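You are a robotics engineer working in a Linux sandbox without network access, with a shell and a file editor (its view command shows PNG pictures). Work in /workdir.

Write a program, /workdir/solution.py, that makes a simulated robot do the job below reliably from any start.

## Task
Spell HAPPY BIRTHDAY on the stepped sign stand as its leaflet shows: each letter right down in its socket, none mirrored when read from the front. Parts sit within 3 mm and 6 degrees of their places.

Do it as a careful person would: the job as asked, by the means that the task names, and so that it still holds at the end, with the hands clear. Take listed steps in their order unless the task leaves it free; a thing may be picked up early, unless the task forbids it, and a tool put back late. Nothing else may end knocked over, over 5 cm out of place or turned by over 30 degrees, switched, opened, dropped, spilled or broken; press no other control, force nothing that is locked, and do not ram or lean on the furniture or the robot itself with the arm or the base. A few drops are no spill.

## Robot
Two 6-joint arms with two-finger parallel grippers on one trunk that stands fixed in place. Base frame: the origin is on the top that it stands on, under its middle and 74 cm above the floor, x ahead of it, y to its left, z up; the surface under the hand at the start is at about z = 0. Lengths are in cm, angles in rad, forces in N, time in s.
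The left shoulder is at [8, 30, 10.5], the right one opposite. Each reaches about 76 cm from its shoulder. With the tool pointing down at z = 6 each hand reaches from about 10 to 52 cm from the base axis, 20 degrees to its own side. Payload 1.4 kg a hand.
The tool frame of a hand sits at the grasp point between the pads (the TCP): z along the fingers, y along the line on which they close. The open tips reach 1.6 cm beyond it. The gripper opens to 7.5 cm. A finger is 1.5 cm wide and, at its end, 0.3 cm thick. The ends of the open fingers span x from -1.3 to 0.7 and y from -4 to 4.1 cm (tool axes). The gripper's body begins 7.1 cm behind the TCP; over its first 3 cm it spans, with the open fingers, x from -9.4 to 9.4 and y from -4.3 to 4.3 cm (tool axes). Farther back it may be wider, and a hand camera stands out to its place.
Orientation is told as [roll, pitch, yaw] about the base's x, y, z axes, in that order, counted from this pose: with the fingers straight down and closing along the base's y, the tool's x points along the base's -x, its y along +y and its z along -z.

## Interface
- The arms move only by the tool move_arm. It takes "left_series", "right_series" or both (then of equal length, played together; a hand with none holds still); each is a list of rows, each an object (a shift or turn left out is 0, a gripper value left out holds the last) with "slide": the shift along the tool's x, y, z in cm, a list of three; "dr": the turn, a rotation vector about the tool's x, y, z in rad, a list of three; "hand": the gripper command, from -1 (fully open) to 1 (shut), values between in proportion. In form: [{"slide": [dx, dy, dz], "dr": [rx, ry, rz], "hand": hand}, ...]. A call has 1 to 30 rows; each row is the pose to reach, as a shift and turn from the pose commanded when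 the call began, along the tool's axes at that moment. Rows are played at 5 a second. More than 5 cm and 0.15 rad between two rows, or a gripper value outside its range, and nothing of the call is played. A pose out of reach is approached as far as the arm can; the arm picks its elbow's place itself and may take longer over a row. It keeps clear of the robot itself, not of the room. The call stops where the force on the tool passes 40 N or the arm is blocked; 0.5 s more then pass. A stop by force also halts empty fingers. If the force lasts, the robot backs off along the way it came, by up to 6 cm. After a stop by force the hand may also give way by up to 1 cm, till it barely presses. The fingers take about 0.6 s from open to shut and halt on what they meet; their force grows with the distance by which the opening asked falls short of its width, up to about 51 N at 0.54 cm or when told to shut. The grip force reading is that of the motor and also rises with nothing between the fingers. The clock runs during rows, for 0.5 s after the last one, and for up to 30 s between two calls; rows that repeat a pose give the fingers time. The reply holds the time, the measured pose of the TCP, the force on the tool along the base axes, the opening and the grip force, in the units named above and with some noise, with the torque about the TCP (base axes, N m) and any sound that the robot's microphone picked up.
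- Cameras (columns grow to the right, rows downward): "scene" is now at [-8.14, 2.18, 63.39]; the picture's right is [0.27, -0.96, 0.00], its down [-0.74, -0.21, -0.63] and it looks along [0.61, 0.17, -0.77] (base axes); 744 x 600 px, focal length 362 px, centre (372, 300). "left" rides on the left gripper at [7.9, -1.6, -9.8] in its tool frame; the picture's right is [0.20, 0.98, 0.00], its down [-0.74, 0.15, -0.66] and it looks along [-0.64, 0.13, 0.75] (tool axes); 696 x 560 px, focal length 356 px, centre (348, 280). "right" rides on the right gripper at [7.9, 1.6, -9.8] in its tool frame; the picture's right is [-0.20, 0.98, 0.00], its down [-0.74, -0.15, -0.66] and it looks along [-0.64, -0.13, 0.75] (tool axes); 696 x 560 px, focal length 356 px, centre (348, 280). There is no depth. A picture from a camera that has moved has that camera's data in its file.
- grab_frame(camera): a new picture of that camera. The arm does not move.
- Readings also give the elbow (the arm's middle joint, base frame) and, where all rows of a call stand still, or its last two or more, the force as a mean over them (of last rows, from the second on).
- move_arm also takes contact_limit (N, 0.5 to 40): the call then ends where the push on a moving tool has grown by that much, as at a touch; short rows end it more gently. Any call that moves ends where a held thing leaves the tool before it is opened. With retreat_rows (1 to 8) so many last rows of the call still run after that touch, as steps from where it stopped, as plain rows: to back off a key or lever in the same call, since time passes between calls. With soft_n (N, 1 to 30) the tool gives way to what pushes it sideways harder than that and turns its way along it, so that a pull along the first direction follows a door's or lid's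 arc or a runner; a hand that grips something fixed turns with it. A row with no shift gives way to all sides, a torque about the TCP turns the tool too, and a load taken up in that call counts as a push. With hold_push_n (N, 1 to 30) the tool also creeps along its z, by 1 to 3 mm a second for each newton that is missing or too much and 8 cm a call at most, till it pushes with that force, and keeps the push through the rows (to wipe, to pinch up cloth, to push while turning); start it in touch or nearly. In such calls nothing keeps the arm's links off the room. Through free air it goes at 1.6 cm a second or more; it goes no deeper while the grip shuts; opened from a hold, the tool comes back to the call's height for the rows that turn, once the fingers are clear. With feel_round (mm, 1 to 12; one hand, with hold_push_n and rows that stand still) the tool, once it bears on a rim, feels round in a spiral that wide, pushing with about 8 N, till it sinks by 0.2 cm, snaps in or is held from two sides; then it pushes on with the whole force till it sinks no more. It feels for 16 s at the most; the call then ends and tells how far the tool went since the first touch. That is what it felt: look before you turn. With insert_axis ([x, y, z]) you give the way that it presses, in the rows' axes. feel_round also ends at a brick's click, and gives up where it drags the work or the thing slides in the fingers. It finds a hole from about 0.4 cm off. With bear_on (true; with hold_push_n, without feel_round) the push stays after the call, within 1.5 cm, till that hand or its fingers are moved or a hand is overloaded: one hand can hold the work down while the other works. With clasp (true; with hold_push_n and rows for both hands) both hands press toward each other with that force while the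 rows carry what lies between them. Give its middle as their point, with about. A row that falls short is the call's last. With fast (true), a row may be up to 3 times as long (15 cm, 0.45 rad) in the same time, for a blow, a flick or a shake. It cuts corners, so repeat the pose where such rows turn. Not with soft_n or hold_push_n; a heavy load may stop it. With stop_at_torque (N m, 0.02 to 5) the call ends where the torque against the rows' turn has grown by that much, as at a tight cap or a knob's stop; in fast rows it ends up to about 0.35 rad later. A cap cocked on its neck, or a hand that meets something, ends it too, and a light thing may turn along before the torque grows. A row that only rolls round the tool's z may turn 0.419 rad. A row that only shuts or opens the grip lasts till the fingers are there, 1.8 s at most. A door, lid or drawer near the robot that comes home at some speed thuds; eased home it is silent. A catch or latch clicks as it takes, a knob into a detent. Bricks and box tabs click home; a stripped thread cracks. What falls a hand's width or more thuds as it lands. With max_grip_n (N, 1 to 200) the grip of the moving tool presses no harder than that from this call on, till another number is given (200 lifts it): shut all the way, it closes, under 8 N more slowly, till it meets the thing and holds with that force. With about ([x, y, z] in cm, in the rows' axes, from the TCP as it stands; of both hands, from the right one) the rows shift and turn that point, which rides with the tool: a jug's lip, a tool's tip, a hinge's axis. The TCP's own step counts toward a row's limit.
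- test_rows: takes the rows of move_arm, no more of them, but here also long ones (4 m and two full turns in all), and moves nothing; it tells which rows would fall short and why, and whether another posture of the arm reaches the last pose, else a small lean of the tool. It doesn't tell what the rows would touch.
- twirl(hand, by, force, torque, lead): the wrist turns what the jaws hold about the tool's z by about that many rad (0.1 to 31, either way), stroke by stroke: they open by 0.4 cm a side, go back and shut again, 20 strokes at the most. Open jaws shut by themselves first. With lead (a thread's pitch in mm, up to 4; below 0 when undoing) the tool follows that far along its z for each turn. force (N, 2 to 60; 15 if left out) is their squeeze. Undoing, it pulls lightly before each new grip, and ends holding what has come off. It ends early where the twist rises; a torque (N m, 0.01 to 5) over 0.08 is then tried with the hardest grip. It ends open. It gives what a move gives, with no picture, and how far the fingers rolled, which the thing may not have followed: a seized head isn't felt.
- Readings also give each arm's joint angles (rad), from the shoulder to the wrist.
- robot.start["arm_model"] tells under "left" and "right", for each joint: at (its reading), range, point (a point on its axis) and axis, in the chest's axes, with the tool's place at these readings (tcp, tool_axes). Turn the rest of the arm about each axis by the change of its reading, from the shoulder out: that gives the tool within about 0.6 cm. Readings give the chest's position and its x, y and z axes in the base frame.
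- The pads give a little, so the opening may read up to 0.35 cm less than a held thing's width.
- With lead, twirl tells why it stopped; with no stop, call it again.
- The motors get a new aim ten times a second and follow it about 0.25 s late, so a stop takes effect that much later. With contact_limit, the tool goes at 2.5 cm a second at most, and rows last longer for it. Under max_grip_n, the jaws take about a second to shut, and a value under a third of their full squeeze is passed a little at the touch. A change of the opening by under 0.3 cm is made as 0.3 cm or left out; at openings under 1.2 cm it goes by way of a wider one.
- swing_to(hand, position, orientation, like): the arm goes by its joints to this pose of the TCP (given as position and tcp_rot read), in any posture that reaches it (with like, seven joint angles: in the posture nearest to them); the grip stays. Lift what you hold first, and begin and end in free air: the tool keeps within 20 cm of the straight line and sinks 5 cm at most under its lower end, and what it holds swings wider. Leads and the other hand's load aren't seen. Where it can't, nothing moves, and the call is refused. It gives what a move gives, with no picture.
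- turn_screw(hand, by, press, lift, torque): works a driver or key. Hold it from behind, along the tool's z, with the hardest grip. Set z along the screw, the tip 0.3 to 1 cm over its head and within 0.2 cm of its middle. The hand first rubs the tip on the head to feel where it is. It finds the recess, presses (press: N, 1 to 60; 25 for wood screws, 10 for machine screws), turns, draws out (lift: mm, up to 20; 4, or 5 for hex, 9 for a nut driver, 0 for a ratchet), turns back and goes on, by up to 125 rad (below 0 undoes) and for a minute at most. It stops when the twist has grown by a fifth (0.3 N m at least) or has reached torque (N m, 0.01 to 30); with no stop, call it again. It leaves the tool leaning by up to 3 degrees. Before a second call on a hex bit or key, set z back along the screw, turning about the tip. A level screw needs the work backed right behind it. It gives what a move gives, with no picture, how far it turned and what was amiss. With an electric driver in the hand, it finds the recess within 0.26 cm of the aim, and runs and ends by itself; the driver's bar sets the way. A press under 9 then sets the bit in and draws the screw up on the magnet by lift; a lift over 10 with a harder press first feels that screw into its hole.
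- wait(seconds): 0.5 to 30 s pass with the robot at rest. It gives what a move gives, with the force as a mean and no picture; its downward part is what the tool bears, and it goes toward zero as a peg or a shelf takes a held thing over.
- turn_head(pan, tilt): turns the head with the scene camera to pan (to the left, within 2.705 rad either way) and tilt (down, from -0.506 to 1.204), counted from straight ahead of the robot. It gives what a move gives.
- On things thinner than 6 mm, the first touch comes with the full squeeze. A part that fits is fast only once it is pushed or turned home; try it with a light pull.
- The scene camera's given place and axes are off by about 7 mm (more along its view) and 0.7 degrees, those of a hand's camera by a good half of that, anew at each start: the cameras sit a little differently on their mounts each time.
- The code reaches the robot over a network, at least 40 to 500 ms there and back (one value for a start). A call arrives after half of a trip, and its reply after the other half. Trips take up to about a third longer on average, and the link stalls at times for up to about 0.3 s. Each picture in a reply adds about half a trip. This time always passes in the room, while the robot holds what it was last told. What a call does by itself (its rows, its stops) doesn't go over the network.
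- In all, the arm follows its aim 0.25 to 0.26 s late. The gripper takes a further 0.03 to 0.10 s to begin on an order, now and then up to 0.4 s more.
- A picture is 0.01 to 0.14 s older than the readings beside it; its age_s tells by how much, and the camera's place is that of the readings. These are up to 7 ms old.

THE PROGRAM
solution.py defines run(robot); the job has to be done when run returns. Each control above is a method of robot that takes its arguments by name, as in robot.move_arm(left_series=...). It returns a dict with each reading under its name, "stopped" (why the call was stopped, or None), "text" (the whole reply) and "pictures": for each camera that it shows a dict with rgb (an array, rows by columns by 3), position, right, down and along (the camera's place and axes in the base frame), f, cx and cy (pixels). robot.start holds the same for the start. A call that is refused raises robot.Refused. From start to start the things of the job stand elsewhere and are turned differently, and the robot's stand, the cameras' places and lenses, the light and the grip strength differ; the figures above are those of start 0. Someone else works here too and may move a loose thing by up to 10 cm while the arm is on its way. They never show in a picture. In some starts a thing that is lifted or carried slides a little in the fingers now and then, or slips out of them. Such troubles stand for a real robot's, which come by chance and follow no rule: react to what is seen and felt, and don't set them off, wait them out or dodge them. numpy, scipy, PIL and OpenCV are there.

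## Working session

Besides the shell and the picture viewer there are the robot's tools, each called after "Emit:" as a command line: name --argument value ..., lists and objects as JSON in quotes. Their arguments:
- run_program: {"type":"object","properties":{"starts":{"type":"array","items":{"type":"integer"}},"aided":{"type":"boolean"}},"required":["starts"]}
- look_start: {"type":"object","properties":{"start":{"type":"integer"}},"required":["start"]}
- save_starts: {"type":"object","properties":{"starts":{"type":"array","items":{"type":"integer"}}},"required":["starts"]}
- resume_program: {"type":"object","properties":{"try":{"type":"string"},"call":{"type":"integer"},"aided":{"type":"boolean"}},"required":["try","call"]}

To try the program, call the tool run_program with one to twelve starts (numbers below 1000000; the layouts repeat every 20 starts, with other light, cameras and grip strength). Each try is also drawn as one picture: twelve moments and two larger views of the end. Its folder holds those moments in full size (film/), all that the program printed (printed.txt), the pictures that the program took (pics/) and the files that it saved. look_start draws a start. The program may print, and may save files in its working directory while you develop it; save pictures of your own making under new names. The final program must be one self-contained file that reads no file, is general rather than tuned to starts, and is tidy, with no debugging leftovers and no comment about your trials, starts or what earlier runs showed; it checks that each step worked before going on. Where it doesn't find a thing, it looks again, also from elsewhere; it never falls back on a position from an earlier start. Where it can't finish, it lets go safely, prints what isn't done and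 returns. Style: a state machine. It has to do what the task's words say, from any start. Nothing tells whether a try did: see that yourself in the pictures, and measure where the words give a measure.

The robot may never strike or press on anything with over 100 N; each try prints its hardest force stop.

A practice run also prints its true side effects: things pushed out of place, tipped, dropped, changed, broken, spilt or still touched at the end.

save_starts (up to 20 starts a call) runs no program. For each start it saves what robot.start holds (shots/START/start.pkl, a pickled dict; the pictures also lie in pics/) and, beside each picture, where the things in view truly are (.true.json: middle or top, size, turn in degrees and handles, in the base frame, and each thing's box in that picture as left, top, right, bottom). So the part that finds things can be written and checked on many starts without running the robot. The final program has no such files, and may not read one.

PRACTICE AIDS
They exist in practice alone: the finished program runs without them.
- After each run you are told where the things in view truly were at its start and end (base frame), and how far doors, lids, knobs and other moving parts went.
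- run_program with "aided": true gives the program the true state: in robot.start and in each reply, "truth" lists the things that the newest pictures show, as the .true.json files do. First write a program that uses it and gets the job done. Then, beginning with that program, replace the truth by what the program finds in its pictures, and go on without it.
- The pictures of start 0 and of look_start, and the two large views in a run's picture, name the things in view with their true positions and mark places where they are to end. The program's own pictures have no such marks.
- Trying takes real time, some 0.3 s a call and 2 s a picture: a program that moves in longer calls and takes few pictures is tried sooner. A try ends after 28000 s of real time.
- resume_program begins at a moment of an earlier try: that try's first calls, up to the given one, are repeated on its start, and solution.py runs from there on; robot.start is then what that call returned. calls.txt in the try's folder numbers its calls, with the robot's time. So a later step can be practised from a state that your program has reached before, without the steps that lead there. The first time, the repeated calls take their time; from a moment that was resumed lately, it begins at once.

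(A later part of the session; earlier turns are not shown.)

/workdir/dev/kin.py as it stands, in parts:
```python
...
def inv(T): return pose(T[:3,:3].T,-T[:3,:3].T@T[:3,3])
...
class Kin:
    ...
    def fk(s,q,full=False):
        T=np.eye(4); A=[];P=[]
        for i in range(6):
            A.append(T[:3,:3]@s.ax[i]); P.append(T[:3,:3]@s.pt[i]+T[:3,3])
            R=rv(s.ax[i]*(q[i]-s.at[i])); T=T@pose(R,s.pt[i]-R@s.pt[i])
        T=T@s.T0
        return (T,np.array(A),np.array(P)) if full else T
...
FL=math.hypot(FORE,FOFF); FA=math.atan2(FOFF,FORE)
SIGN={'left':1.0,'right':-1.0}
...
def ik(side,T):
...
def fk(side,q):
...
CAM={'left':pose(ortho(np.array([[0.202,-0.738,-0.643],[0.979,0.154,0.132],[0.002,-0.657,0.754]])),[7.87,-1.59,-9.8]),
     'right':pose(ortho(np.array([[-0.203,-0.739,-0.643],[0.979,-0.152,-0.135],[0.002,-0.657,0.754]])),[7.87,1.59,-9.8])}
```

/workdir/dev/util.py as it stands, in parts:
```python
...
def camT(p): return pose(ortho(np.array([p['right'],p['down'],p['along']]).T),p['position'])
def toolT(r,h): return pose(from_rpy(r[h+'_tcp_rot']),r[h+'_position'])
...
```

View /workdir/view/a.jpg

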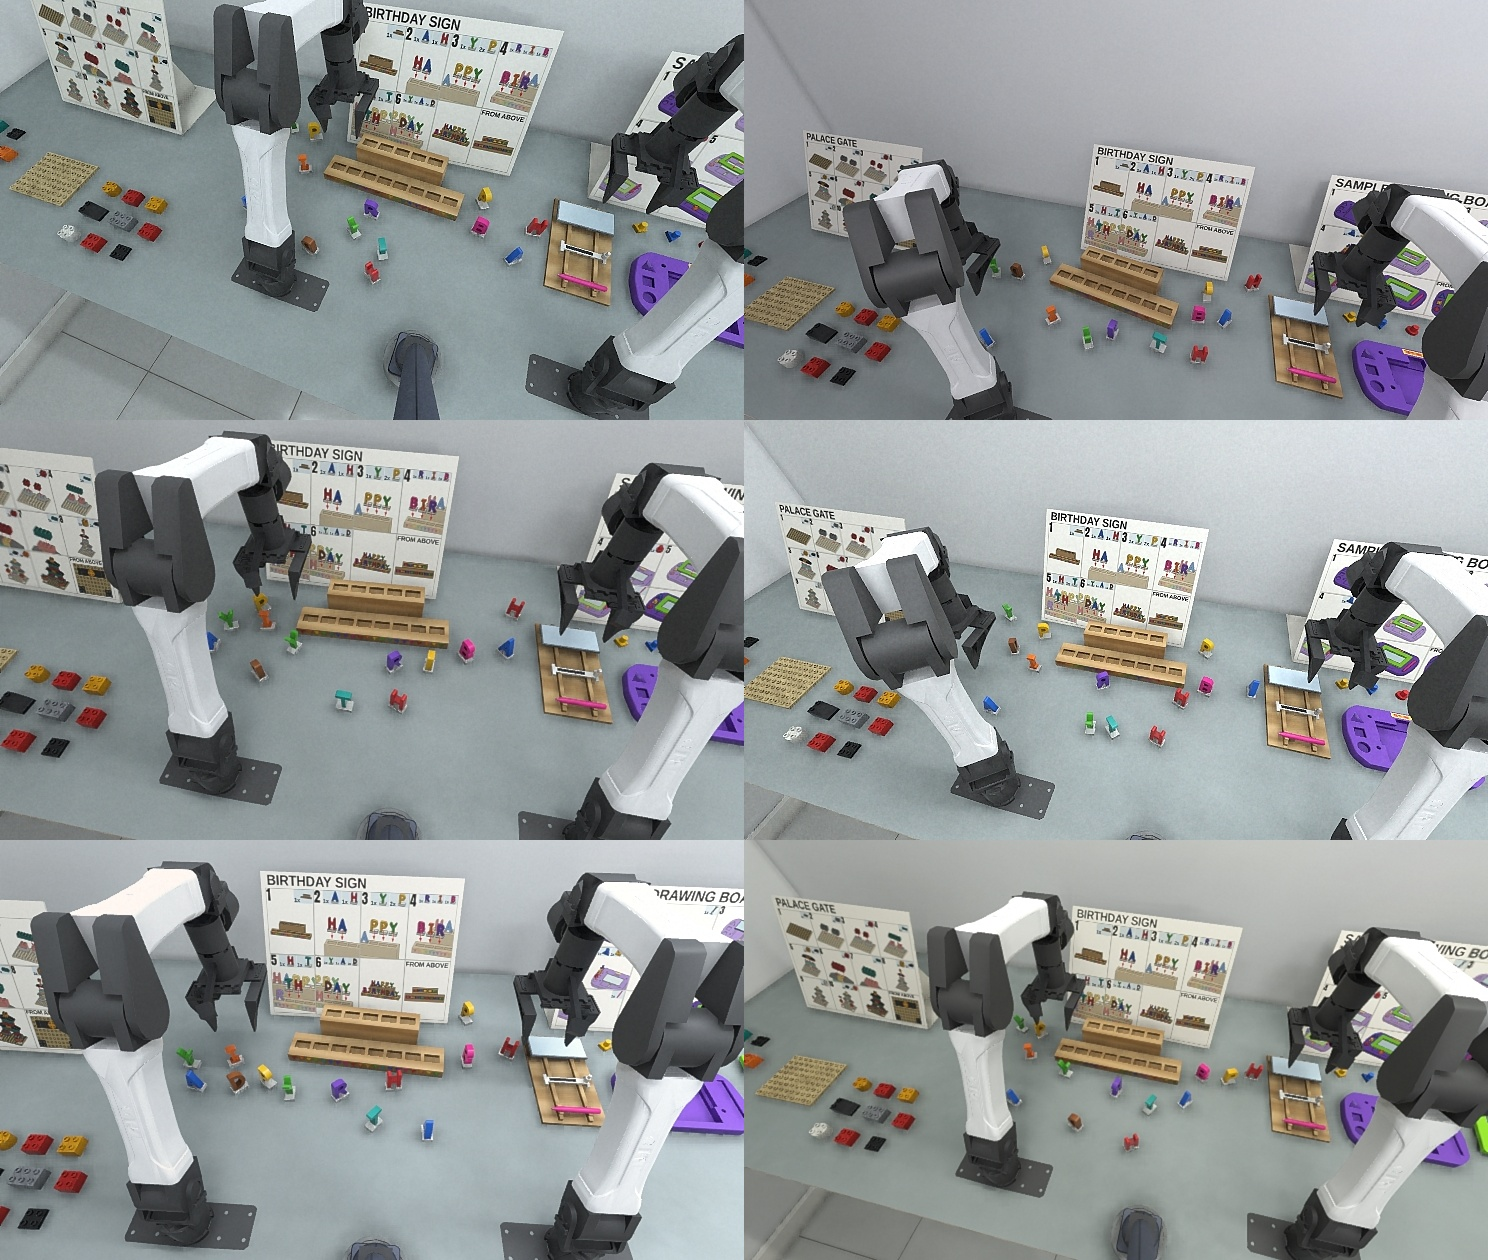

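```bash
mkdir -p /workdir/src; cd /workdir/src
cat > s1_geometry.py <<'EOF'
"""Spell HAPPY BIRTHDAY on the stepped sign stand.

Lengths are in cm and angles in rad. A pose is a 4 x 4 matrix. The frame of the
stand and of a letter has x in the reading direction, y to the rear and z up.
"""
import itertools
import math
from dataclasses import dataclass, field

import cv2
import numpy as np
from scipy.optimize import least_squares
from scipy.spatial import ConvexHull
from scipy.spatial.transform import Rotation

# ---------------------------------------------------------------- geometry

X, Y, Z = np.eye(3)
DOWN = np.diag([-1.0, 1.0, -1.0, 1.0])


def shift(offset):
    """Pose that only translates."""
    result = np.eye(4)
    result[:3, 3] = offset
    return result


def turn(vector):
    """Pose that only rotates, by a rotation vector."""
    result = np.eye(4)
    result[:3, :3] = cv2.Rodrigues(np.asarray(vector, float))[0]
    return result


def from_twist(twist):
    return shift(twist[:3]) @ turn(twist[3:])


def inverse(pose):
    result = np.eye(4)
    result[:3, :3] = pose[:3, :3].T
    result[:3, 3] = -pose[:3, 3] @ pose[:3, :3]
    return result


def twist_between(start, end):
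    """Shift and rotation vector from one pose to another, in the axes of the first."""
    step = inverse(start) @ end
    return np.concatenate([step[:3, 3], Rotation.from_matrix(step[:3, :3]).as_rotvec()])


def gap(start, end):
    """Distance and angle between two poses."""
    twist = twist_between(start, end)
    return np.linalg.norm(twist[:3]), np.linalg.norm(twist[3:])


def from_axes(axes, origin):
    left, _, right = np.linalg.svd(np.transpose(axes))
    result = shift(origin)
    result[:3, :3] = left @ right
    return result


def on_table(x, y, yaw):
    return shift([x, y, 0]) @ turn(yaw * Z)


def heading(pose):
    return math.atan2(pose[1, 0], pose[0, 0])


def place(pose, points):
    return points @ pose[:3, :3].T + pose[:3, 3]


def unit(vectors):
    return vectors / np.maximum(np.linalg.norm(vectors, axis=-1, keepdims=True), 1e-9)


def dot(first, second):
    return (first * second).sum(-1)

EOF
cat > s2_shapes.py <<'EOF'

# ---------------------------------------------------------------- shapes of the things

FOOT = np.array([1.6, 1.0, 1.0])        # half length, half depth, height
HALF_THICK, STROKE = 0.62, 0.39         # half thickness of a glyph, radius of its strokes
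LOW, HIGH = 1.3, 4.65                   # heights between which the strokes run
SOCKET = np.array([1.641, 1.038, 0.75])  # half length, half depth, depth
PITCH = 4.0
# Each step of the stand: its word, half length, front, rear, height, middle of the sockets.
STEPS = (('HAPPY', 10.546, 0.82, 5.79, 6.8, 3.30), ('BIRTHDAY', 16.567, -5.745, 0.82, 2.2, -2.49))
ONE_WAY = 'PBRD'                        # letters that read wrongly from behind


def bowl(stem, right, bulge, top, bottom):
    """A stroke that leaves a stem, bends round in half an ellipse and comes back."""
    angle = np.linspace(0, math.pi, 9)
    arc = zip(right - bulge * (1 - np.sin(angle)), bottom + (top - bottom) * (1 + np.cos(angle)) / 2)
    return [(stem, top), *arc, (stem, bottom)]


STROKES = {
    'H': [[(-1.0, LOW), (-1.0, HIGH)], [(1.0, LOW), (1.0, HIGH)], [(-1.0, 2.95), (1.0, 2.95)]],
    'A': [[(-1.1, 1.0), (0, HIGH), (1.1, 1.0)], [(-0.7, 2.2), (0.7, 2.2)]],
    'P': [[(-0.95, LOW), (-0.95, HIGH)], bowl(-0.95, 1.05, 0.95, HIGH, 2.75)],
    'Y': [[(-1.05, HIGH), (0, 2.95), (1.05, HIGH)], [(0, LOW), (0, 2.95)]],
    'B': [[(-0.95, LOW), (-0.95, HIGH)], bowl(-0.95, 0.9, 0.8, HIGH, 3.05), bowl(-0.95, 1.05, 0.9, 3.05, LOW)],
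    'I': [[(0, LOW), (0, HIGH)], [(-0.55, HIGH), (0.55, HIGH)], [(-0.55, LOW), (0.55, LOW)]],
    'R': [[(-0.95, LOW), (-0.95, HIGH)], bowl(-0.95, 1.0, 0.85, HIGH, 2.95), [(0.1, 2.9), (1.05, 1.1)]],
    'T': [[(0, LOW), (0, HIGH)], [(-1.1, HIGH), (1.1, HIGH)]],
    'D': [[(-0.95, LOW), (-0.95, HIGH)], bowl(-0.95, 1.05, 1.4, HIGH, LOW)],
}


class Convex:
    """A convex solid, given by its corners."""

    def __init__(self, corners):
        self.corners = np.array(corners, float)
        self.planes = np.unique(ConvexHull(self.corners).equations.round(6), axis=0)

    def distance(self, points):
        return (points @ self.planes[:, :3].T + self.planes[:, 3]).max(-1)

    def span(self, eye, points):
        """Where the rays from the eye (0) through the points (1) enter and leave."""
        rate = (points - eye) @ self.planes[:, :3].T
        cross = -(self.planes[:, :3] @ eye + self.planes[:, 3]) / np.where(rate == 0, 1e-12, rate)
        return np.where(rate < 0, cross, 0).max(1), np.where(rate >= 0, cross, 1e3).min(1)

    def cast(self, eye, points):
        enter, leave = self.span(eye, points)
        return np.where(enter < leave, enter, np.inf)


def box(low, high):
    return Convex(list(itertools.product(*zip(low, high))))


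class Glyph:
    """The coloured part of a letter: round-ended strokes, drawn out along y."""

    CELL, REACH = 0.025, 4.0

    def __init__(self, strokes):
        self.segments = np.array([pair for stroke in strokes for pair in zip(stroke, stroke[1:])], float)
        self.bounds = box([-1.6, -HALF_THICK, FOOT[2]], [1.6, HALF_THICK, HIGH + STROKE])
        self.corner = np.array([0, 3.0]) - self.REACH
        ticks = np.arange(0, 2 * self.REACH, self.CELL)
        self.grid = self.flat_distance(np.stack(np.meshgrid(ticks, ticks), -1) + self.corner)
        self.outlines = self.trace()
        angle = np.arange(12) * math.pi / 6
        ring = STROKE * np.column_stack([np.cos(angle), np.sin(angle)])
        flat = np.maximum((self.segments[:, :, None] + ring).reshape(len(self.segments), -1, 2), [-9, FOOT[2]])
        self.pieces = np.concatenate([np.insert(flat, 1, y, axis=2) for y in (-HALF_THICK, HALF_THICK)], 1)

    def flat_distance(self, points):
        nearest = np.inf
        for start, end in self.segments:
            along = np.clip((points - start) @ (end - start) / ((end - start) @ (end - start)), 0, 1)
            nearest = np.minimum(nearest, np.linalg.norm(points - start - along[..., None] * (end - start), axis=-1))
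        return np.maximum(nearest - STROKE, FOOT[2] - points[..., 1])

    def trace(self):
        """Closed runs of points on the outline of the face, each with its normals."""
        outlines = []
        for contour in cv2.findContours((self.grid < 0).astype(np.uint8), cv2.RETR_LIST, cv2.CHAIN_APPROX_NONE)[0]:
            points = contour[:, 0] * self.CELL + self.corner
            for _ in range(2):
                distance = self.flat_distance(points)
                normals = unit(np.column_stack([self.flat_distance(points + 1e-4 * axis) - distance for axis in np.eye(2)]))
                points = points - distance[:, None] * normals
            outlines.append((np.insert(points, 1, 0, axis=1), np.insert(normals, 1, 0, axis=1)))
        return outlines

    def look_up(self, points):
        cell = np.clip((points[..., ::2] - self.corner) / self.CELL + 0.5, 0, len(self.grid) - 1).astype(int)
        return self.grid[cell[..., 1], cell[..., 0]]

    def distance(self, points):
        flat, depth = self.look_up(points), abs(points[..., 1]) - HALF_THICK
        solid = np.where((flat > 0) & (depth > 0), np.hypot(flat, depth), np.maximum(flat, depth))
        return np.maximum(solid, self.bounds.distance(points))

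    def cast(self, eye, points):
        enter, leave = self.bounds.span(eye, points)
        marks = enter[:, None] + (leave - enter)[:, None] * np.linspace(0, 1, 24)
        inside = self.look_up(eye + marks[..., None] * (points - eye)[:, None]) < 0
        return np.where(inside & (enter < leave)[:, None], marks, np.inf).min(1)

    def edges(self, eye):
        """Rim of the glyph as seen from the eye: points, tangents and outward directions."""
        found = []
        for points, normals in self.outlines:
            facing = dot(normals, eye - points) > 0
            for y in (-1, 1):
                rim = (facing != (y * eye[1] > HALF_THICK)) & (np.arange(len(points)) % 7 == 0)
                outward = np.where(facing[rim, None], y * Y, normals[rim])
                found.append((points[rim] + y * HALF_THICK * Y, np.cross(normals[rim], Y), outward))
            for index in np.nonzero(facing != np.roll(facing, 1))[0]:
                pair, outward = points[[index - 1, index]], normals[index - 1] + normals[index]
                bulge = pair[np.argmax(pair @ outward)]
                if normals[index - 1] @ normals[index] < 0.9:
                    bulge = np.array([bulge[0], 0, FOOT[2]]) if bulge[2] < FOOT[2] + 0.1 else None
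                if bulge is not None:
                    line = bulge + np.linspace(-0.7, 0.7, 7)[:, None] * HALF_THICK * Y
                    found.append((line, np.tile(Y, (7, 1)), np.tile(outward, (7, 1))))
        points, tangents, outward = map(np.vstack, zip(*found))
        across = unit(np.cross(tangents, eye - points))
        across *= np.sign(dot(across, outward))[:, None]
        free = np.isinf(self.cast(eye, points + 0.04 * across)) & np.isinf(self.cast(eye, points + 0.15 * across))
        return points[free], tangents[free], across[free], np.zeros(free.sum(), bool)


class Wireframe:
    """Straight edges, each between a first face and a second one that lies in more shade."""

    def __init__(self, lines, spacing):
        rows = []
        for start, end, first, second, rim in lines:
            start, end = np.array(start, float), np.array(end, float)
            count = max(2, int(np.linalg.norm(end - start) / spacing))
            rows += [(start + (end - start) * (i + 1) / (count + 1), unit(end - start), first, second, rim)
                     for i in range(count)]
        self.points, self.tangents, self.first, self.second, self.crease = map(np.array, zip(*rows))

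    def edges(self, eye):
        """Edges seen from the eye: points, tangents, outward directions and which are creases."""
        sight = unit(eye - self.points)
        first, second = dot(self.first, sight), dot(self.second, sight)
        rim = (first * second < 0) & (self.crease != 'hole')
        seen = np.where(self.crease == 'plain', rim, first > 0.1)
        outward = np.where((first > 0)[:, None], self.second, self.first)
        return self.points[seen], self.tangents[seen], outward[seen], ~rim[seen]


def ring_lines(low, high, height, face, crease):
    corners = [(low[0], low[1]), (high[0], low[1]), (high[0], high[1]), (low[0], high[1])]
    sides = [side * (-1 if crease == 'hole' else 1) for side in (-Y, X, Y, -X)]
    return [((*corners[i], height), (*corners[(i + 1) % 4], height), face, sides[i], crease) for i in range(4)]


def box_lines(low, high):
    posts = [((x, y, low[2]), (x, y, high[2]), side * X, end * Y, 'plain')
             for x, side in ((low[0], -1), (high[0], 1)) for y, end in ((low[1], -1), (high[1], 1))]
    return ring_lines(low, high, high[2], Z, 'top') + ring_lines(low, high, low[2], -Z, 'plain') + posts


@dataclass
class Shape:
    solids: list                                  # for collisions and lines of sight
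    rims: dict = field(default_factory=dict)      # edge models by the colour of their surface

    def __post_init__(self):
        corners = np.vstack([getattr(solid, 'bounds', solid).corners for solid in self.solids])
        self.middle = (corners.min(0) + corners.max(0)) / 2
        self.radius = np.linalg.norm(corners - self.middle, axis=1).max()


@dataclass(eq=False)
class Body:
    shape: Shape
    pose: np.ndarray

    @property
    def middle(self):
        return place(self.pose, self.shape.middle)

    def distance(self, points):
        local = place(inverse(self.pose), points)
        return np.min([solid.distance(local) for solid in self.shape.solids], axis=0)

    def cast(self, eye, points):
        back = inverse(self.pose)
        return np.min([solid.cast(place(back, eye), place(back, points)) for solid in self.shape.solids], axis=0)


def make_letters():
    low, high = -FOOT * [1, 1, 0], FOOT
    foot, frame = box(low, high), Wireframe(box_lines(low, high), 0.18)
    glyphs = {kind: Glyph(strokes) for kind, strokes in STROKES.items()}
    return {kind: Shape([glyph, foot], {kind: glyph, 'pale': frame}) for kind, glyph in glyphs.items()}


def make_stand():
    """The shape of the stand, and the kind and seated pose of each letter in the leaflet's order."""
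    solids, lines, seats = [], [], []
    for word, half, front, rear, height, row in STEPS:
        solids.append(box([-half, front, 0], [half, rear, height]))
        lines += box_lines([-half, front, 0], [half, rear, height])
        for index, kind in enumerate(word):
            middle = np.array([(index - (len(word) - 1) / 2) * PITCH, row])
            lines += ring_lines(middle - SOCKET[:2], middle + SOCKET[:2], height, Z, 'hole')
            seats.append((kind, shift([*middle, height - SOCKET[2]])))
    return Shape(solids, {'wood': Wireframe(lines, 0.4)}), seats


LETTERS = make_letters()
STAND, SEATS = make_stand()

EOF
cat > s3_vision.py <<'EOF'

# ---------------------------------------------------------------- vision

# Range of hue (degrees) and least saturation of each surface, with the table taken as grey.
COLOURS = {'B': (312, 345, 0.35), 'H': (345, 369, 0.4), 'I': (9, 25, 0.5), 'D': (9, 24.5, 0.35),
           'P': (35, 58, 0.5), 'Y': (80, 135, 0.3), 'T': (155, 197, 0.3), 'A': (203, 240, 0.3),
           'R': (248, 292, 0.25), 'wood': (23.5, 37, 0.27)}


def table_colour(rgb):
    pixels = rgb[::4, ::4].reshape(-1, 3).astype(np.float32)
    most, least = pixels.max(1), pixels.min(1)
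    return np.median(pixels[(most - least < 0.25 * most) & (most > 70) & (most < 225)], axis=0)


class View:
    """A picture with the pose of its camera and the bodies of the robot that hide things in it."""

    def __init__(self, picture, grey, pose, screens=()):
        self.pose, self.screens = pose, list(screens)
        self.focal, self.centre = picture['f'], np.array([picture['cx'], picture['cy']]) - 0.5
        self.image = cv2.GaussianBlur(np.asarray(picture['rgb'], np.float32) / grey, (0, 0), 0.7)
        self.size = np.array(self.image.shape[1::-1])
        self.hue, self.saturation, self.value = cv2.split(cv2.cvtColor(self.image, cv2.COLOR_RGB2HSV))
        self.masks = {}

    @property
    def eye(self):
        return self.pose[:3, 3]

    def mask(self, colour):
        if colour not in self.masks:
            if colour == 'pale':
                inside = (self.saturation < 0.22) & (self.value > 0.55)
            else:
                low, high, least = COLOURS[colour]
                inside = ((self.hue - low) % 360 < high - low) & (self.saturation > least) & (self.value > 0.12)
                if colour == 'wood':
                    inside &= self.saturation < 0.72
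            self.masks[colour] = inside.astype(np.uint8)
        return self.masks[colour]

    def depth(self, points):
        return (points - self.eye) @ self.pose[:3, 2]

    def project(self, points):
        local = (points - self.eye) @ self.pose[:3, :3]
        return self.centre + self.focal * local[..., :2] / np.maximum(local[..., 2:], 0.5)

    def rays(self, pixels):
        flat = (np.asarray(pixels) - self.centre) / self.focal
        return np.insert(flat, 2, 1, axis=-1) @ self.pose[:3, :3].T

    def at_height(self, pixels, height):
        rays = self.rays(pixels)
        return self.eye + rays * (height - self.eye[2]) / np.minimum(rays[..., 2:], -0.02)

    def shows(self, points, others=(), border=4):
        """Which of the points lie in the picture with nothing in front of them."""
        pixels = self.project(points)
        seen = (self.depth(points) > 3) & (pixels > border).all(1) & (pixels < self.size - 1 - border).all(1)
        sight = unit(points - self.eye)
        reach = np.linalg.norm(points - self.eye, axis=1)
        for body in (*self.screens, *others):
            near = seen & (np.linalg.norm(np.cross(sight, body.middle - self.eye), axis=1) < body.shape.radius)
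            if near.any():
                seen[near] = body.cast(self.eye, points[near]) > 1 - 0.12 / reach[near]
        return seen

    def find_edges(self, body, others, reach, colours):
        """Search across each expected edge of the body for the edge in the picture.

        Returns model points, the pixels found, the normals there and how many were sought.
        """
        found, sought = [], 0
        for colour in colours or body.shape.rims:
            points, tangents, outward, crease = body.shape.rims[colour].edges(place(inverse(body.pose), self.eye))
            seen = self.shows(place(body.pose, points), [body, *others])
            if not seen.any():
                continue
            points, tangents, outward, crease = points[seen], tangents[seen], outward[seen], crease[seen, None]
            pixels, ahead, aside = (self.project(place(body.pose, points + 0.01 * step))
                                    for step in (0, tangents, outward))
            normals = unit((ahead - pixels)[:, ::-1] * [1, -1])
            normals *= np.sign(dot(aside - pixels, normals))[:, None]
            offsets = np.arange(-reach - 3, reach + 4)
            line = (pixels[:, None] + offsets[:, None] * normals[:, None]).astype(np.float32)
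            profile = cv2.remap(self.image, line, None, cv2.INTER_LINEAR, borderMode=cv2.BORDER_REPLICATE)
            own = cv2.remap(self.mask(colour), line, None, cv2.INTER_NEAREST)
            change = profile[:, 4:-2] - profile[:, 2:-4]
            strength, darker = np.sqrt((change ** 2).mean(2)), change.mean(2) < 0
            inner, outer = np.maximum(own[:, :-6], own[:, 1:-5]), own[:, 6:]
            if colour in LETTERS:
                likely = inner * (1 - np.minimum(outer, own[:, 5:-1]))
            else:
                likely = inner * np.where(crease, outer * darker, np.where(outer, 0.5 * darker, 1))
            peak = np.zeros(strength.shape, bool)
            peak[:, 1:-1] = (strength[:, 1:-1] >= strength[:, :-2]) & (strength[:, 1:-1] > strength[:, 2:])
            nearness = np.exp(-(offsets[3:-3] / reach) ** 2)
            score = np.minimum(strength, 0.2) * (strength > 0.03) * likely * peak * nearness
            good = score.max(1) > 0.01
            best = score.argmax(1)[good]
            before, at, after = (strength[good, best + i] for i in (-1, 0, 1))
            offset = best - reach + 0.5 * (before - after) / np.minimum(before - 2 * at + after, -1e-6)
            found.append((points[good], pixels[good] + offset[:, None] * normals[good], normals[good]))
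            sought += len(points)
        empty = (np.zeros((0, 3)), np.zeros((0, 2)), np.zeros((0, 2)))
        return (*map(np.vstack, zip(empty, *found)), sought)

    def edge_errors(self, pose, pivot, points, pixels, normals):
        """Pixel errors of edge points, and their rates for a twist of the pose about the pivot."""
        to_camera = inverse(self.pose) @ pose
        local = place(to_camera, points)
        errors = dot(self.project(place(pose, points)) - pixels, normals)
        rate = np.column_stack([normals, -dot(normals, local[:, :2]) / local[:, 2]]) * self.focal / local[:, 2:]
        rate = rate @ to_camera[:3, :3]
        return errors, np.hstack([rate, np.cross(points - pivot, rate)])


@dataclass
class Fit:
    pose: np.ndarray
    hits: int               # edge points that lie where the pose has them
    sought: int
    information: np.ndarray  # of the twist about the pivot

    @property
    def share(self):
        return self.hits / max(self.sought, 1)


def fit_pose(shape, guess, views, spread, reaches, others=(), colours=None, pivot=np.zeros(3), prior=None):
    """Move a shape until its edges lie on those in the views.

    The spread tells how far the pose may be from the prior (the guess, if none is given),
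    as a twist about the pivot. The reaches are the search widths in pixels, round by round.
    """
    pose, centre = guess, shift(pivot)
    prior = (guess if prior is None else prior) @ centre
    stiffness = np.diag(np.asarray(spread, float) ** -2)
    for reach in reaches:
        edges = [view.find_edges(Body(shape, pose), others, reach, colours) for view in views]
        scale = 0.7 if reach <= 3 else reach / 2.5
        for _ in range(3):
            errors, rates = map(np.concatenate, zip(*(view.edge_errors(pose, pivot, *found[:3])
                                                      for view, found in zip(views, edges))))
            weights = 0.3 / (scale + errors ** 2 / scale) ** 2
            information = rates.T @ (rates * weights[:, None])
            pull = rates.T @ (weights * errors) - stiffness @ twist_between(pose @ centre, prior)
            pose = pose @ centre @ from_twist(-np.linalg.solve(information + stiffness, pull)) @ inverse(centre)
    return Fit(pose, int((abs(errors) < 0.9).sum()), sum(found[3] for found in edges), information)

EOF
cat > ../dev/build.py <<'EOF'
import glob,sys
src=''.join(open(f).read() for f in sorted(glob.glob('/workdir/src/s[0-9]*.py')))
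open('/workdir/dev/sol.py','w').write(src)
if len(sys.argv)>1:
    extra=''.join(open('/workdir/dev/'+f).read() for f in sys.argv[1:] if f!='final')
    open('/workdir/solution.py','w').write(src+extra)
EOF
cd ../dev; python build.py; time python -c "import sol"
```

```text
real	0m0.842s
user	0m0.882s
sys	0m0.095s
```

```bash
cd /workdir/dev; python -c "
from util import *
def lev(h,q):
    a=26.4*math.sin(q[1]); b=FL*math.sin(q[1]+q[2]-FA); phi=q[1]+q[2]+q[3]-math.pi/2; c=11.4*math.cos(phi)
    return np.array([0,a+b+c,b+c,c,0,0])
for f in sorted(glob.glob('../runs/007*/log.pkl')):
  L=pickle.load(open(f,'rb'))
  for h in SIGN:
    E=[];S=[];G=[];prev=None
    for l in L:
        if l['cam']!=h: continue
        qc=ik(h,l['cmd'][h]); q=ik(h,toolT(l['r'],h))
        if prev is not None and abs(q-qc).max()<0.05: E.append(q-qc); S.append(np.sign(qc-prev)*(abs(qc-prev)>0.03)); G.append(lev(h,q))
        prev=q
    E,S,G=map(np.array,(E,S,G)); o=[]
    for j in range(6):
        A=np.column_stack([np.ones(len(E)),S[:,j],G[:,j]]); x=np.linalg.lstsq(A,E[:,j],rcond=None)[0]; o.append('%5.1f %5.1f %5.2f (%.1f)'%(*(x*1000),(E[:,j]-A@x).std()*1000))
    print(f[8:20],h[0],len(E),' | '.join(o))
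L=pickle.load(open('../runs/009_start9/log.pkl','rb'))
for l in L[:64]:
    q=ik('left',toolT(l['r'],'left')); qc=ik('left',l['cmd']['left'])
    if l['tag'][0]=='start': q0=qc
    print(l['tag'],((qc-q0)*1000).round(0),((q-qc)*1000).round(1),l['r']['left_force'])
" | cut -c1-190
```

```text
007_start10/ l 61   0.8  -2.7  0.00 (3.4) |   2.1  -2.6 -0.10 (4.4) | -17.6  -4.4  0.53 (4.0) |   2.1  -3.4 -0.14 (4.5) |   0.3  -5.5  0.00 (3.6) |   0.6  -4.9  0.00 (3.5)
007_start10/ r 45  -1.0  -1.6  0.00 (2.8) |  -7.6  -5.1  0.24 (3.9) |  -0.2  -3.4 -0.04 (4.5) |   0.8  -4.1  0.18 (4.0) |  -0.6  -4.8  0.00 (2.4) |  -0.0  -4.4  0.00 (2.8)Traceback (most recent call last):
  File "<string>", line 17, in <module>
    A=np.column_stack([np.ones(len(E)),S[:,j],G[:,j]]); x=np.linalg.lstsq(A,E[:,j],rcond=None)[0]; o.append('%5.1f %5.1f %5.2f (%.1f)'%(*(x*1000),(E[:,j]-A@x).std()*1000))
                                       ~^^^^^
IndexError: too many indices for array: array is 1-dimensional, but 2 were indexed
```

```bash
cd /workdir/dev; python -c "
from util import *
L=pickle.load(open('../runs/009_start9/log.pkl','rb'))
for l in L[:80]:
    q=ik('left',toolT(l['r'],'left')); qc=ik('left',l['cmd']['left'])
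    if l['tag'][0]=='start': q0=qc
    if l['tag'][0]!='stair' or l['tag'][1]%4==0: print(l['tag'],((qc-q0)*1000).round(0),((q-qc)*1000).round(1),l['r']['left_force'])
" | cut -c1-190
```

```text
('start',) [0. 0. 0. 0. 0. 0.] [-2.1 -6.1  6.1 -1.1  1.6  7.9] [-1.9, 1.0, -1.8]
('stair', 0) [-0.  0.  0.  0.  0.  0.] [-2.1 -6.1  6.1 -1.1  1.6  7.9] [-1.4, 0.7, -1.1]
('stair', 4) [ 4.  4. -4.  4.  4.  4.] [-4.2 -6.2  4.8 -2.8 -0.6  3.7] [-2.4, 1.3, -1.3]
('stair', 8) [ 8.  8. -8.  8.  8.  8.] [-1.6 -6.6  8.2 -6.1 -0.8  0.6] [-0.4, 1.3, -0.8]
('stair', 12) [ 12.  12. -12.  12.  12.  12.] [-4.7 -2.2  1.7 -1.2 -5.6 -1.7] [-1.9, 1.4, -1.1]
('stair', 16) [ 16.  16. -16.  16.  16.  16.] [-1.2 -7.1  6.2 -5.5 -3.9 -0.2] [-1.0, 1.4, -1.3]
('stair', 20) [ 20.  20. -20.  20.  20.  20.] [-4.5 -3.8  5.5 -3.7 -6.2 -4.8] [-5.0, 3.1, -4.5]
('stair', 24) [ 24.  24. -24.  24.  24.  24.] [-4.1 -4.5  5.4 -2.8 -5.5 -7.1] [-1.5, 1.6, -0.8]
('stair', 20) [ 20.  20. -20.  20.  20.  20.] [-1.9 -0.8  1.3  0.7 -3.3 -2.8] [0.4, 0.5, 0.5]
('stair', 16) [ 16.  16. -16.  16.  16.  16.] [ 2.5  3.6 -3.1  5.1  1.7  1.6] [0.1, -1.0, -0.9]
('stair', 12) [ 12.  12. -12.  12.  12.  12.] [ 3.4  6.7 -5.9  7.5  1.8  2.7] [0.4, -1.6, 0.9]
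('stair', 8) [ 8.  8. -8.  8.  8.  8.] [ 5.3  5.4 -2.4  2.9  5.5  5.6] [1.8, -0.8, 0.9]
('stair', 4) [ 4.  4. -4.  4.  4.  4.] [ 4.4  1.2  2.3 -0.9  1.8  2.1] [-3.6, 1.9, -2.5]
('stair', 0) [-0.  0.  0.  0.  0.  0.] [1.8 4.2 0.2 3.3 2.1 3.3] [-1.0, -0.2, -0.3]
('stair', -4) [-4. -4.  4. -4. -4. -4.] [ 3.6  5.8 -2.5  2.4  6.5  6.2] [0.9, -0.4, 0.5]
('stair', -8) [-8. -8.  8. -8. -8. -8.] [ 3.3  3.  -0.1 -1.5  4.3  6.6] [2.0, -1.2, 1.0]
('stair', -12) [-12. -12.  12. -12. -12. -12.] [ 4.4  7.7 -4.5  2.8  8.1  7.7] [1.5, -0.8, 0.4]
('stair', -16) [-16. -16.  16. -16. -16. -16.] [ 0.2  6.6 -4.   7.8 -0.2 -3.2] [-4.4, 1.3, -2.1]
('stair', -20) [-20. -20.  20. -20. -20. -20.] [ 0.9  8.8 -3.7  2.8  5.4 -0.2] [0.2, -0.2, 0.1]
('stair', -24) [-24. -24.  24. -24. -24. -24.] [ 3.6  1.4  0.3 -1.6  2.2  1.1] [-4.9, 1.4, -3.1]
('stair', -20) [-20. -20.  20. -20. -20. -20.] [-3.7 -3.7  5.6 -5.5 -1.9 -4.1] [0.9, -0.2, -0.1]
('stair', -16) [-16. -16.  16. -16. -16. -16.] [-4.8 -0.8  0.8  0.9 -5.  -7.2] [-1.7, 0.6, -1.9]
('stair', -12) [-12. -12.  12. -12. -12. -12.] [-4.7 -4.6  4.4 -5.3 -4.7 -6.7] [4.6, -1.0, 1.6]
('stair', -8) [-8. -8.  8. -8. -8. -8.] [ -6.1  -7.1   7.7  -8.4  -9.4 -10.4] [-0.8, 0.6, -0.7]
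('stair', -4) [-4. -4.  4. -4. -4. -4.] [-1.4 -2.2  4.4 -1.7 -1.   0.4] [-3.8, 2.2, -1.6]
('stair', 0) [-0.  0.  0.  0.  0.  0.] [-3.6 -6.6  8.9 -5.8 -5.1 -3.8] [-1.5, 1.6, -0.7]
('wait', 0) [-0.  0.  0.  0.  0.  0.] [-3.6 -5.3  7.4 -5.5 -5.1 -3.9] [-0.7, 1.6, -1.0]
('wait', 1) [-0.  0.  0.  0.  0.  0.] [-3.8 -5.   7.  -5.4 -5.1 -4. ] [-2.0, 1.9, -1.0]
('wait', 2) [-0.  0.  0.  0.  0.  0.] [-3.5 -4.8  6.8 -5.5 -5.1 -3.7] [-1.8, 1.6, -1.1]
('jump', 0) [  4.  -4.  19.   3. -16.  11.] [-1.8 -0.2 -6.8  0.6  0.8 -3.5] [-4.1, 2.0, -2.1]
('dither', 0) [  4.  -4.  19.   3. -16.  11.] [-0.3 -0.5  3.5 -3.2 -0.9 -1.3] [1.9, -0.3, 0.3]
('jump', 1) [ 39.  28. -21. -38. -19.   1.] [-3.3 -7.6  9.8  2.1  0.7  4.8] [-6.0, 3.9, -4.0]
('dither', 1) [ 39.  28. -21. -38. -19.   1.] [-2.  -2.5  8.1 -3.5 -0.7 -1.3] [-2.9, 1.2, -1.8]
('jump', 2) [-70.  -7. -37. -22. -16.  -9.] [ 4.6  4.6  8.9 -5.8 -0.6  1.8] [0.3, 0.2, -1.0]
('dither', 2) [-70.  -7. -37. -22. -16.  -9.] [-0.   1.2 -1.   0.3 -1.1 -0.1] [-0.2, 0.1, 0.5]
('jump', 3) [ 12.  31.  -4.  41. -20.  11.] [-3.3 -4.9 -6.  -2.5  1.8 -4.1] [0.1, -0.4, 0.4]
('dither', 3) [ 12.  31.  -4.  41. -20.  11.] [-2.7 -3.   1.5  1.7 -0.6  2.8] [4.0, -2.5, 1.6]
('jump', 4) [ 27.   3. -22. -28. -14.   7.] [-3.8  7.2  2.8 10.4 -4.   1.9] [-0.1, 0.9, -0.7]
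('dither', 4) [ 27.   3. -22. -28. -14.   7.] [-2.1  1.1  0.7  0.2  0.6 -1.4] [-6.5, 1.8, -3.9]
('jump', 5) [-30.  -6.  -5.  16.   6.  11.] [ 2.4  8.  -8.7  1.1 -3.4 -5.7] [0.7, -1.8, -0.5]
('dither', 5) [-30.  -6.  -5.  16.   6.  11.] [ 0.4  2.2 -4.4  7.5 -0.2 -1.6] [-0.6, 0.1, -1.0]
('jump', 6) [-20.  -4.  24.  45. -38.  45.] [-5.   2.5 -3.7 -0.5  5.6 -5.6] [4.1, -1.4, 1.3]
('dither', 6) [-20.  -4.  24.  45. -38.  45.] [-1.1  0.3 -2.9  3.3 -1.5 -2.7] [-2.1, 0.5, -0.6]
('jump', 7) [40. 23.  8. -9. 44. 59.] [-1.9 -1.2  0.8  5.6 -5.2  1.7] [-1.4, 0.8, -1.4]
('dither', 7) [40. 23.  8. -9. 44. 59.] [0.8 0.4 1.3 2.1 3.4 3.7] [-1.3, 1.0, -1.1]
('jump', 8) [ 54.  39.  11. -36.  -0.  20.] [-3.7 -8.8  0.6  2.8  2.7  5.6] [-1.4, 0.2, 1.0]
('dither', 8) [ 54.  39.  11. -36.  -0.  20.] [-0.6 -0.3  1.7 -1.9  0.6 -1.1] [2.3, -0.3, 0.4]
('jump', 9) [-39.  12.  13.  21. -36. -20.] [ 4.9  5.8  0.2 -5.3  7.2  5.9] [1.0, -1.2, -0.7]
('dither', 9) [-39.  12.  13.  21. -36. -20.] [ 3.1  1.1 -0.9  3.9  2.7  1.3] [0.0, 0.9, -0.6]
('jump', 10) [-13. -35.  52. -15.  10.  -8.] [-2.5  2.8 -2.8  4.3 -3.9 -0.8] [6.2, -1.9, 3.1]
('dither', 10) [-13. -35.  52. -15.  10.  -8.] [ 2.3 -1.8  2.4 -1.1  3.6  6.6] [-1.6, 0.9, -2.3]
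('jump', 11) [ 48.  40.  19. -66.   2.  21.] [-0.4 -9.2  7.2  4.3  7.4  2. ] [-1.7, 1.5, -0.7]
('dither', 11) [ 48.  40.  19. -66.   2.  21.] [ 0.2 -2.2  6.3 -2.7  0.1  0.9] [-2.3, 0.7, -1.4]
('down', np.float64(0.2)) [ 0. -0.  8. -8.  0.  0.] [6.8 0.8 4.8 1.1 3.7 1.6] [-0.5, -1.6, 0.4]
('down', np.float64(0.6000000000000001)) [  0.  -1.  25. -24.   0.   0.] [ 8.   0.9 -3.6  3.6  5.1  6.7] [-3.6, 1.6, -0.9]
('down', np.float64(1.0000000000000002)) [  0.  -1.  41. -40.   0.   0.] [ 6.2  1.9 -6.   7.2  4.2  4.6] [2.0, -1.3, 2.2]
```

```bash
cd /workdir/src
cat > s4_kinematics.py <<'EOF'

# ---------------------------------------------------------------- shape and kinematics of the arms

SIDES = {'left': 1.0, 'right': -1.0}
HIP = np.array([6.0, 30.0, 10.5])       # point on the first axis of the left arm
SHOULDER, UPPER_ARM, WRIST = 2.0, 26.4, 7.4
FOREARM, BEND = math.hypot(24.5, 6.0), math.atan2(6.0, 24.5)
HUB_TO_TCP = np.array([4.4, 0.0, 16.63])
LOWEST = np.array([-2.583, -1.536, BEND, -1.536, 0.035, -2.059])
HIGHEST = np.array([3.019, 2.059, 3.054, 1.536, 3.107, 2.059])
SAG = np.array([2.4e-4, 4.1e-4, 9e-4])  # give of shoulder, elbow and wrist per cm of the hand's lever
# Outline of a finger's inner face (tool x, z), and its thickness by z.
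FINGER_FRONT = np.array([(0.5, 1.6), (0.7, 0.8), (0.9, -2.0), (1.1, -7.0)])
FINGER_BACK = np.array([(-1.1, 1.6), (-1.6, 0.8), (-3.0, -1.3), (-5.0, -3.2), (-7.0, -4.3), (-9.6, -5.2), (-9.6, -7.0)])
FINGER_THICKNESS = ([-6.0, 1.6], [2.6, 0.3])
FULL_OPENING = 7.5


def chain(side, joints):
    """Tool poses, and the places of shoulder, elbow, wrist and hub, for any number of postures."""
    sign, q = SIDES[side], np.moveaxis(np.asarray(joints, float)[..., None], -2, 0)
    out = np.cos(q[0]) * X - sign * np.sin(q[0]) * Y
    aside = np.cos(q[0]) * Y + sign * np.sin(q[0]) * X
    forearm, hand = q[1] + q[2] - BEND, q[1] + q[2] + q[3]
    shoulder = HIP * [1, sign, 1] + SHOULDER * out
    elbow = shoulder + UPPER_ARM * (out * np.sin(q[1]) + Z * np.cos(q[1]))
    wrist = elbow + FOREARM * (out * np.sin(forearm) + Z * np.cos(forearm))
    ahead, under = out * np.sin(hand) + Z * np.cos(hand), out * np.cos(hand) - Z * np.sin(hand)
    hub = wrist + WRIST * ahead
    along = ahead * np.sin(q[4]) - sign * aside * np.cos(q[4])
    across = aside * np.sin(q[4]) + sign * ahead * np.cos(q[4])
    front = under * np.cos(q[5]) - sign * across * np.sin(q[5])
    closing = across * np.cos(q[5]) + sign * under * np.sin(q[5])
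    tool = np.zeros(hub.shape[:-1] + (4, 4))
    tool[..., :3, :] = np.stack([front, closing, along, hub + HUB_TO_TCP[0] * front + HUB_TO_TCP[2] * along], -1)
    tool[..., 3, 3] = 1
    return tool, np.stack([shoulder, elbow, wrist, hub, hub - 6.5 * under], -2)


def solve_joints(side, tool):
    """Joint angles that put the tool at a pose, or None if it is too far away."""
    sign, front, along = SIDES[side], tool[:3, 0], tool[:3, 2]
    hub = tool[:3, 3] - tool[:3, :3] @ HUB_TO_TCP - HIP * [1, sign, 1]
    bearing = math.atan2(hub[1], hub[0])
    out, aside = np.array([[math.cos(bearing), math.sin(bearing), 0], [-math.sin(bearing), math.cos(bearing), 0]])
    hand = math.atan2(-along[2], along @ out) + math.pi / 2
    far, up = hub @ out - SHOULDER - WRIST * math.sin(hand), hub[2] - WRIST * math.cos(hand)
    cosine = (far * far + up * up - UPPER_ARM ** 2 - FOREARM ** 2) / (2 * UPPER_ARM * FOREARM)
    if abs(cosine) >= 1:
        return None
    elbow = math.acos(cosine)
    shoulder = math.atan2(far, up) - math.atan2(FOREARM * math.sin(elbow), UPPER_ARM + FOREARM * cosine)
    swing = math.acos(np.clip(-sign * along @ aside, -1, 1))
    under = out * math.cos(hand) - Z * math.sin(hand)
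    across = aside * math.sin(swing) + sign * (out * math.sin(hand) + Z * math.cos(hand)) * math.cos(swing)
    return np.array([-sign * bearing, shoulder, elbow + BEND, hand - shoulder - elbow - BEND, swing,
                     -sign * math.atan2(front @ across, front @ under)])


def leeway(joints):
    """How far the nearest joint is from the end of its range."""
    return min((joints - LOWEST).min(), (HIGHEST - joints).min())


def sag(joints):
    """How much further the weight of the hand bends the joints than their motors tell."""
    q = np.moveaxis(joints, -1, 0)
    hand = (WRIST + 4) * np.sin(q[1] + q[2] + q[3])
    forearm = hand + FOREARM * np.sin(q[1] + q[2] - BEND)
    result = np.zeros(np.shape(joints))
    result[..., 1:4] = SAG * np.stack([forearm + UPPER_ARM * np.sin(q[1]), forearm, hand], -1)
    return result


def finger_bodies(tool, opening):
    """The fingers, slightly enlarged, as they stand in the way of the hand's camera."""
    bodies = []
    for sign in (-1, 1):
        corners = [(x, sign * (opening / 2 + y), z) for x, z, thickness in
                   ((0.65, 1.7, 0.45), (-1.2, 1.7, 0.45), (1.2, -1.0, 0.9), (1.4, -7, 2.9), (-7, -5, 2.9))
                   for y in (0, thickness)]
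        bodies.append(Body(Shape([Convex(corners)]), tool))
    return bodies + [Body(Shape([box([-9.4, -4.9, -11], [1.6, 4.9, -6.3])]), tool)]


def hand_balls(side, opening):
    """Balls (x, y, z, radius in the tool frame) that fill the fingers, the gripper and its camera."""
    balls = []
    for z in (1.6, 1.2, 0.8, 0.3, -0.2, -0.8, -1.4, -2.1, -3.0, -4.0, -5.2):
        front, back = (np.interp(-z, -edge[:, 1], edge[:, 0]) for edge in (FINGER_FRONT, FINGER_BACK))
        radius = np.interp(z, *FINGER_THICKNESS) / 2
        for sign in (-1, 1):
            balls += [(x, sign * opening / 2, z, 0) for x in (front, back)]
            balls += [(x, sign * (opening / 2 + radius), z, radius) for x in np.linspace(back + radius, front - radius, 3)]
    balls += [(x, y, -8.2, 1.7) for x in (-8.2, -5.6, -3.0, -0.4) for y in (-3.4, 0, 3.4)]
    balls += [(-4.4, 0, z, 3.3) for z in (-11, -14, -17)]
    balls += [(8.7, -1.8 * SIDES[side], -10.7, 2.1), (5.5, -SIDES[side], -12, 1.8), (2, 0, -12, 1.8)]
    return np.array(balls)


def link_balls(points):
    """Centres and radii of balls along the upper arm, the forearm and the wrist."""
    marks = ((0, 1, (0, 0.2, 0.4, 0.6, 0.8, 1), 4.5), (1, 2, (0.2, 0.4, 0.6, 0.8, 1), 4.5),
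             (2, 3, (0.5, 1), 3.8), (3, 4, (1,), 3.8))
    centres = [points[..., a, :] + part * (points[..., b, :] - points[..., a, :])
               for a, b, parts, _ in marks for part in parts]
    return np.stack(centres, -2), np.array([radius for _, _, parts, radius in marks for _ in parts])

EOF
cd ../dev; python build.py; cat > t2.py <<'EOF'
import sol,kin,numpy as np,pickle,util
from sol import *
rng=np.random.default_rng(0)
for side in SIDES:
    e=0;e2=0
    for i in range(300):
        q=np.array([rng.uniform(-1,1),rng.uniform(0,1),rng.uniform(.6,2),rng.uniform(-1,1.5),rng.uniform(.5,2.5),rng.uniform(-2,2)])
        T=chain(side,q)[0]; e=max(e,abs(T-kin.fk(side,q)).max()); e2=max(e2,abs(solve_joints(side,T)-kin.ik(side,T)).max())
    print(e,e2)
for s in range(20):
    st=pickle.load(open('../shots/%d/start.pkl'%s,'rb')); o=[]
    for h in SIDES:
        T=util.toolT(st,h); q=np.array(st[h+'_joint angles'])[kin.J]
        o.append(abs(solve_joints(h,T)-q).max().round(4)); o.append(twist_between(kin.CAM[h],inverse(T)@util.camT(st['pictures'][h])).round(3))
    if s%3==0: print(s,*o,st['pictures']['scene']['position'],st['head pan, tilt'])
print(chain('left',np.zeros((5,6)))[1].shape)
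EOF
python t2.py
```

```text
1.4210854715202004e-14 2.4424906541753444e-15
1.4210854715202004e-14 2.7755575615628914e-15
0 0.001 [ 0.024 -0.022  0.006  0.001  0.001  0.   ] 0.0004 [ 0.039  0.017  0.051  0.001  0.001 -0.   ] [-8.14  2.18 63.39] [0.271, 0.883]
3 0.001 [ 0.063  0.03  -0.044  0.002  0.002  0.001] 0.0017 [ 0.018 -0.009  0.072  0.001  0.003  0.   ] [-8.38  1.11 62.83] [0.145, 0.956]
6 0.0019 [-0.098  0.091  0.022  0.001  0.002  0.002] 0.0023 [-0.004 -0.08  -0.01   0.002  0.002  0.003] [-8.49  1.39 62.74] [0.183, 0.967]
9 0.0016 [-0.156 -0.024 -0.097  0.001  0.002  0.003] 0.0007 [ 0.083 -0.055  0.005  0.002  0.     0.004] [-7.64  1.46 63.86] [0.173, 0.827]
12 0.0009 [0.049 0.062 0.024 0.    0.002 0.001] 0.0004 [ 0.028  0.005  0.053 -0.     0.002  0.001] [-9.06  3.5  62.9 ] [0.466, 0.946]
15 0.0012 [-0.022  0.119  0.029 -0.001  0.001  0.   ] 0.0016 [ 0.005 -0.016  0.027  0.001  0.001  0.001] [-8.16  0.66 63.02] [0.084, 0.93]
18 0.001 [ 0.059  0.005 -0.026 -0.001  0.001  0.001] 0.002 [ 0.067 -0.015  0.027 -0.     0.     0.002] [-8.26  3.43 63.83] [0.417, 0.831]
(5, 5, 3)
```

```bash
cd /workdir/dev; cat > t3.py <<'EOF'
from util import *
import sol
for f in sorted(glob.glob('../runs/007*/log.pkl')):
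    L=pickle.load(open(f,'rb'))
    for h in SIGN:
        D=np.array([sol.twist_between(CAM[h],inv(toolT(l['r'],h))@camT(l['pic'])) for l in L if l['cam']==h][1:])
        if len(D)>3: print(f,h,D.mean(0),D.std(0))
print(L[5]['pic'].keys(), {k:v for k,v in L[5]['pic'].items() if k!='rgb'})
# fingertips
for h in SIGN:
    ims=[pickle.load(open('../shots/%d/start.pkl'%s,'rb'))['pictures'][h]['rgb'][170:330,190:510,::-1] for s in range(8)]
    globals()[h]=np.vstack([np.hstack(ims[:4]),np.hstack(ims[4:])])
cv2.imwrite('../view/a.jpg',np.vstack([left,right]))
EOF
python t3.py
```

```text
../runs/007_start10/log.pkl left [-0.092  0.051  0.015  0.     0.002  0.001] [0.061 0.036 0.069 0.001 0.001 0.001]
../runs/007_start10/log.pkl right [ 0.069 -0.037  0.016 -0.     0.002  0.001] [0.031 0.02  0.027 0.001 0.001 0.001]
../runs/007_start15/log.pkl left [ 0.005  0.053  0.014 -0.     0.001  0.001] [0.07  0.03  0.062 0.001 0.001 0.001]
../runs/007_start15/log.pkl right [ 0.03  -0.042 -0.005  0.     0.001  0.001] [0.037 0.018 0.027 0.001 0.001 0.001]
../runs/007_start3/log.pkl left [ 0.016  0.046 -0.024  0.001  0.002  0.001] [0.072 0.039 0.081 0.001 0.001 0.001]
../runs/007_start3/log.pkl right [ 0.015 -0.03   0.032  0.001  0.002  0.001] [0.03  0.021 0.037 0.001 0.001 0.001]
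dict_keys(['position', 'right', 'down', 'along', 'f', 'cx', 'cy', 'age_s', 'rgb']) {'position': array([41.77, 23.81, 13.67]), 'right': array([-0.987, -0.133, -0.086]), 'down': array([-0.099,  0.093,  0.991]), 'along': array([-0.124,  0.987, -0.105]), 'f': 355.6, 'cx': 348.0, 'cy': 280.0, 'age_s': 0.114}
```

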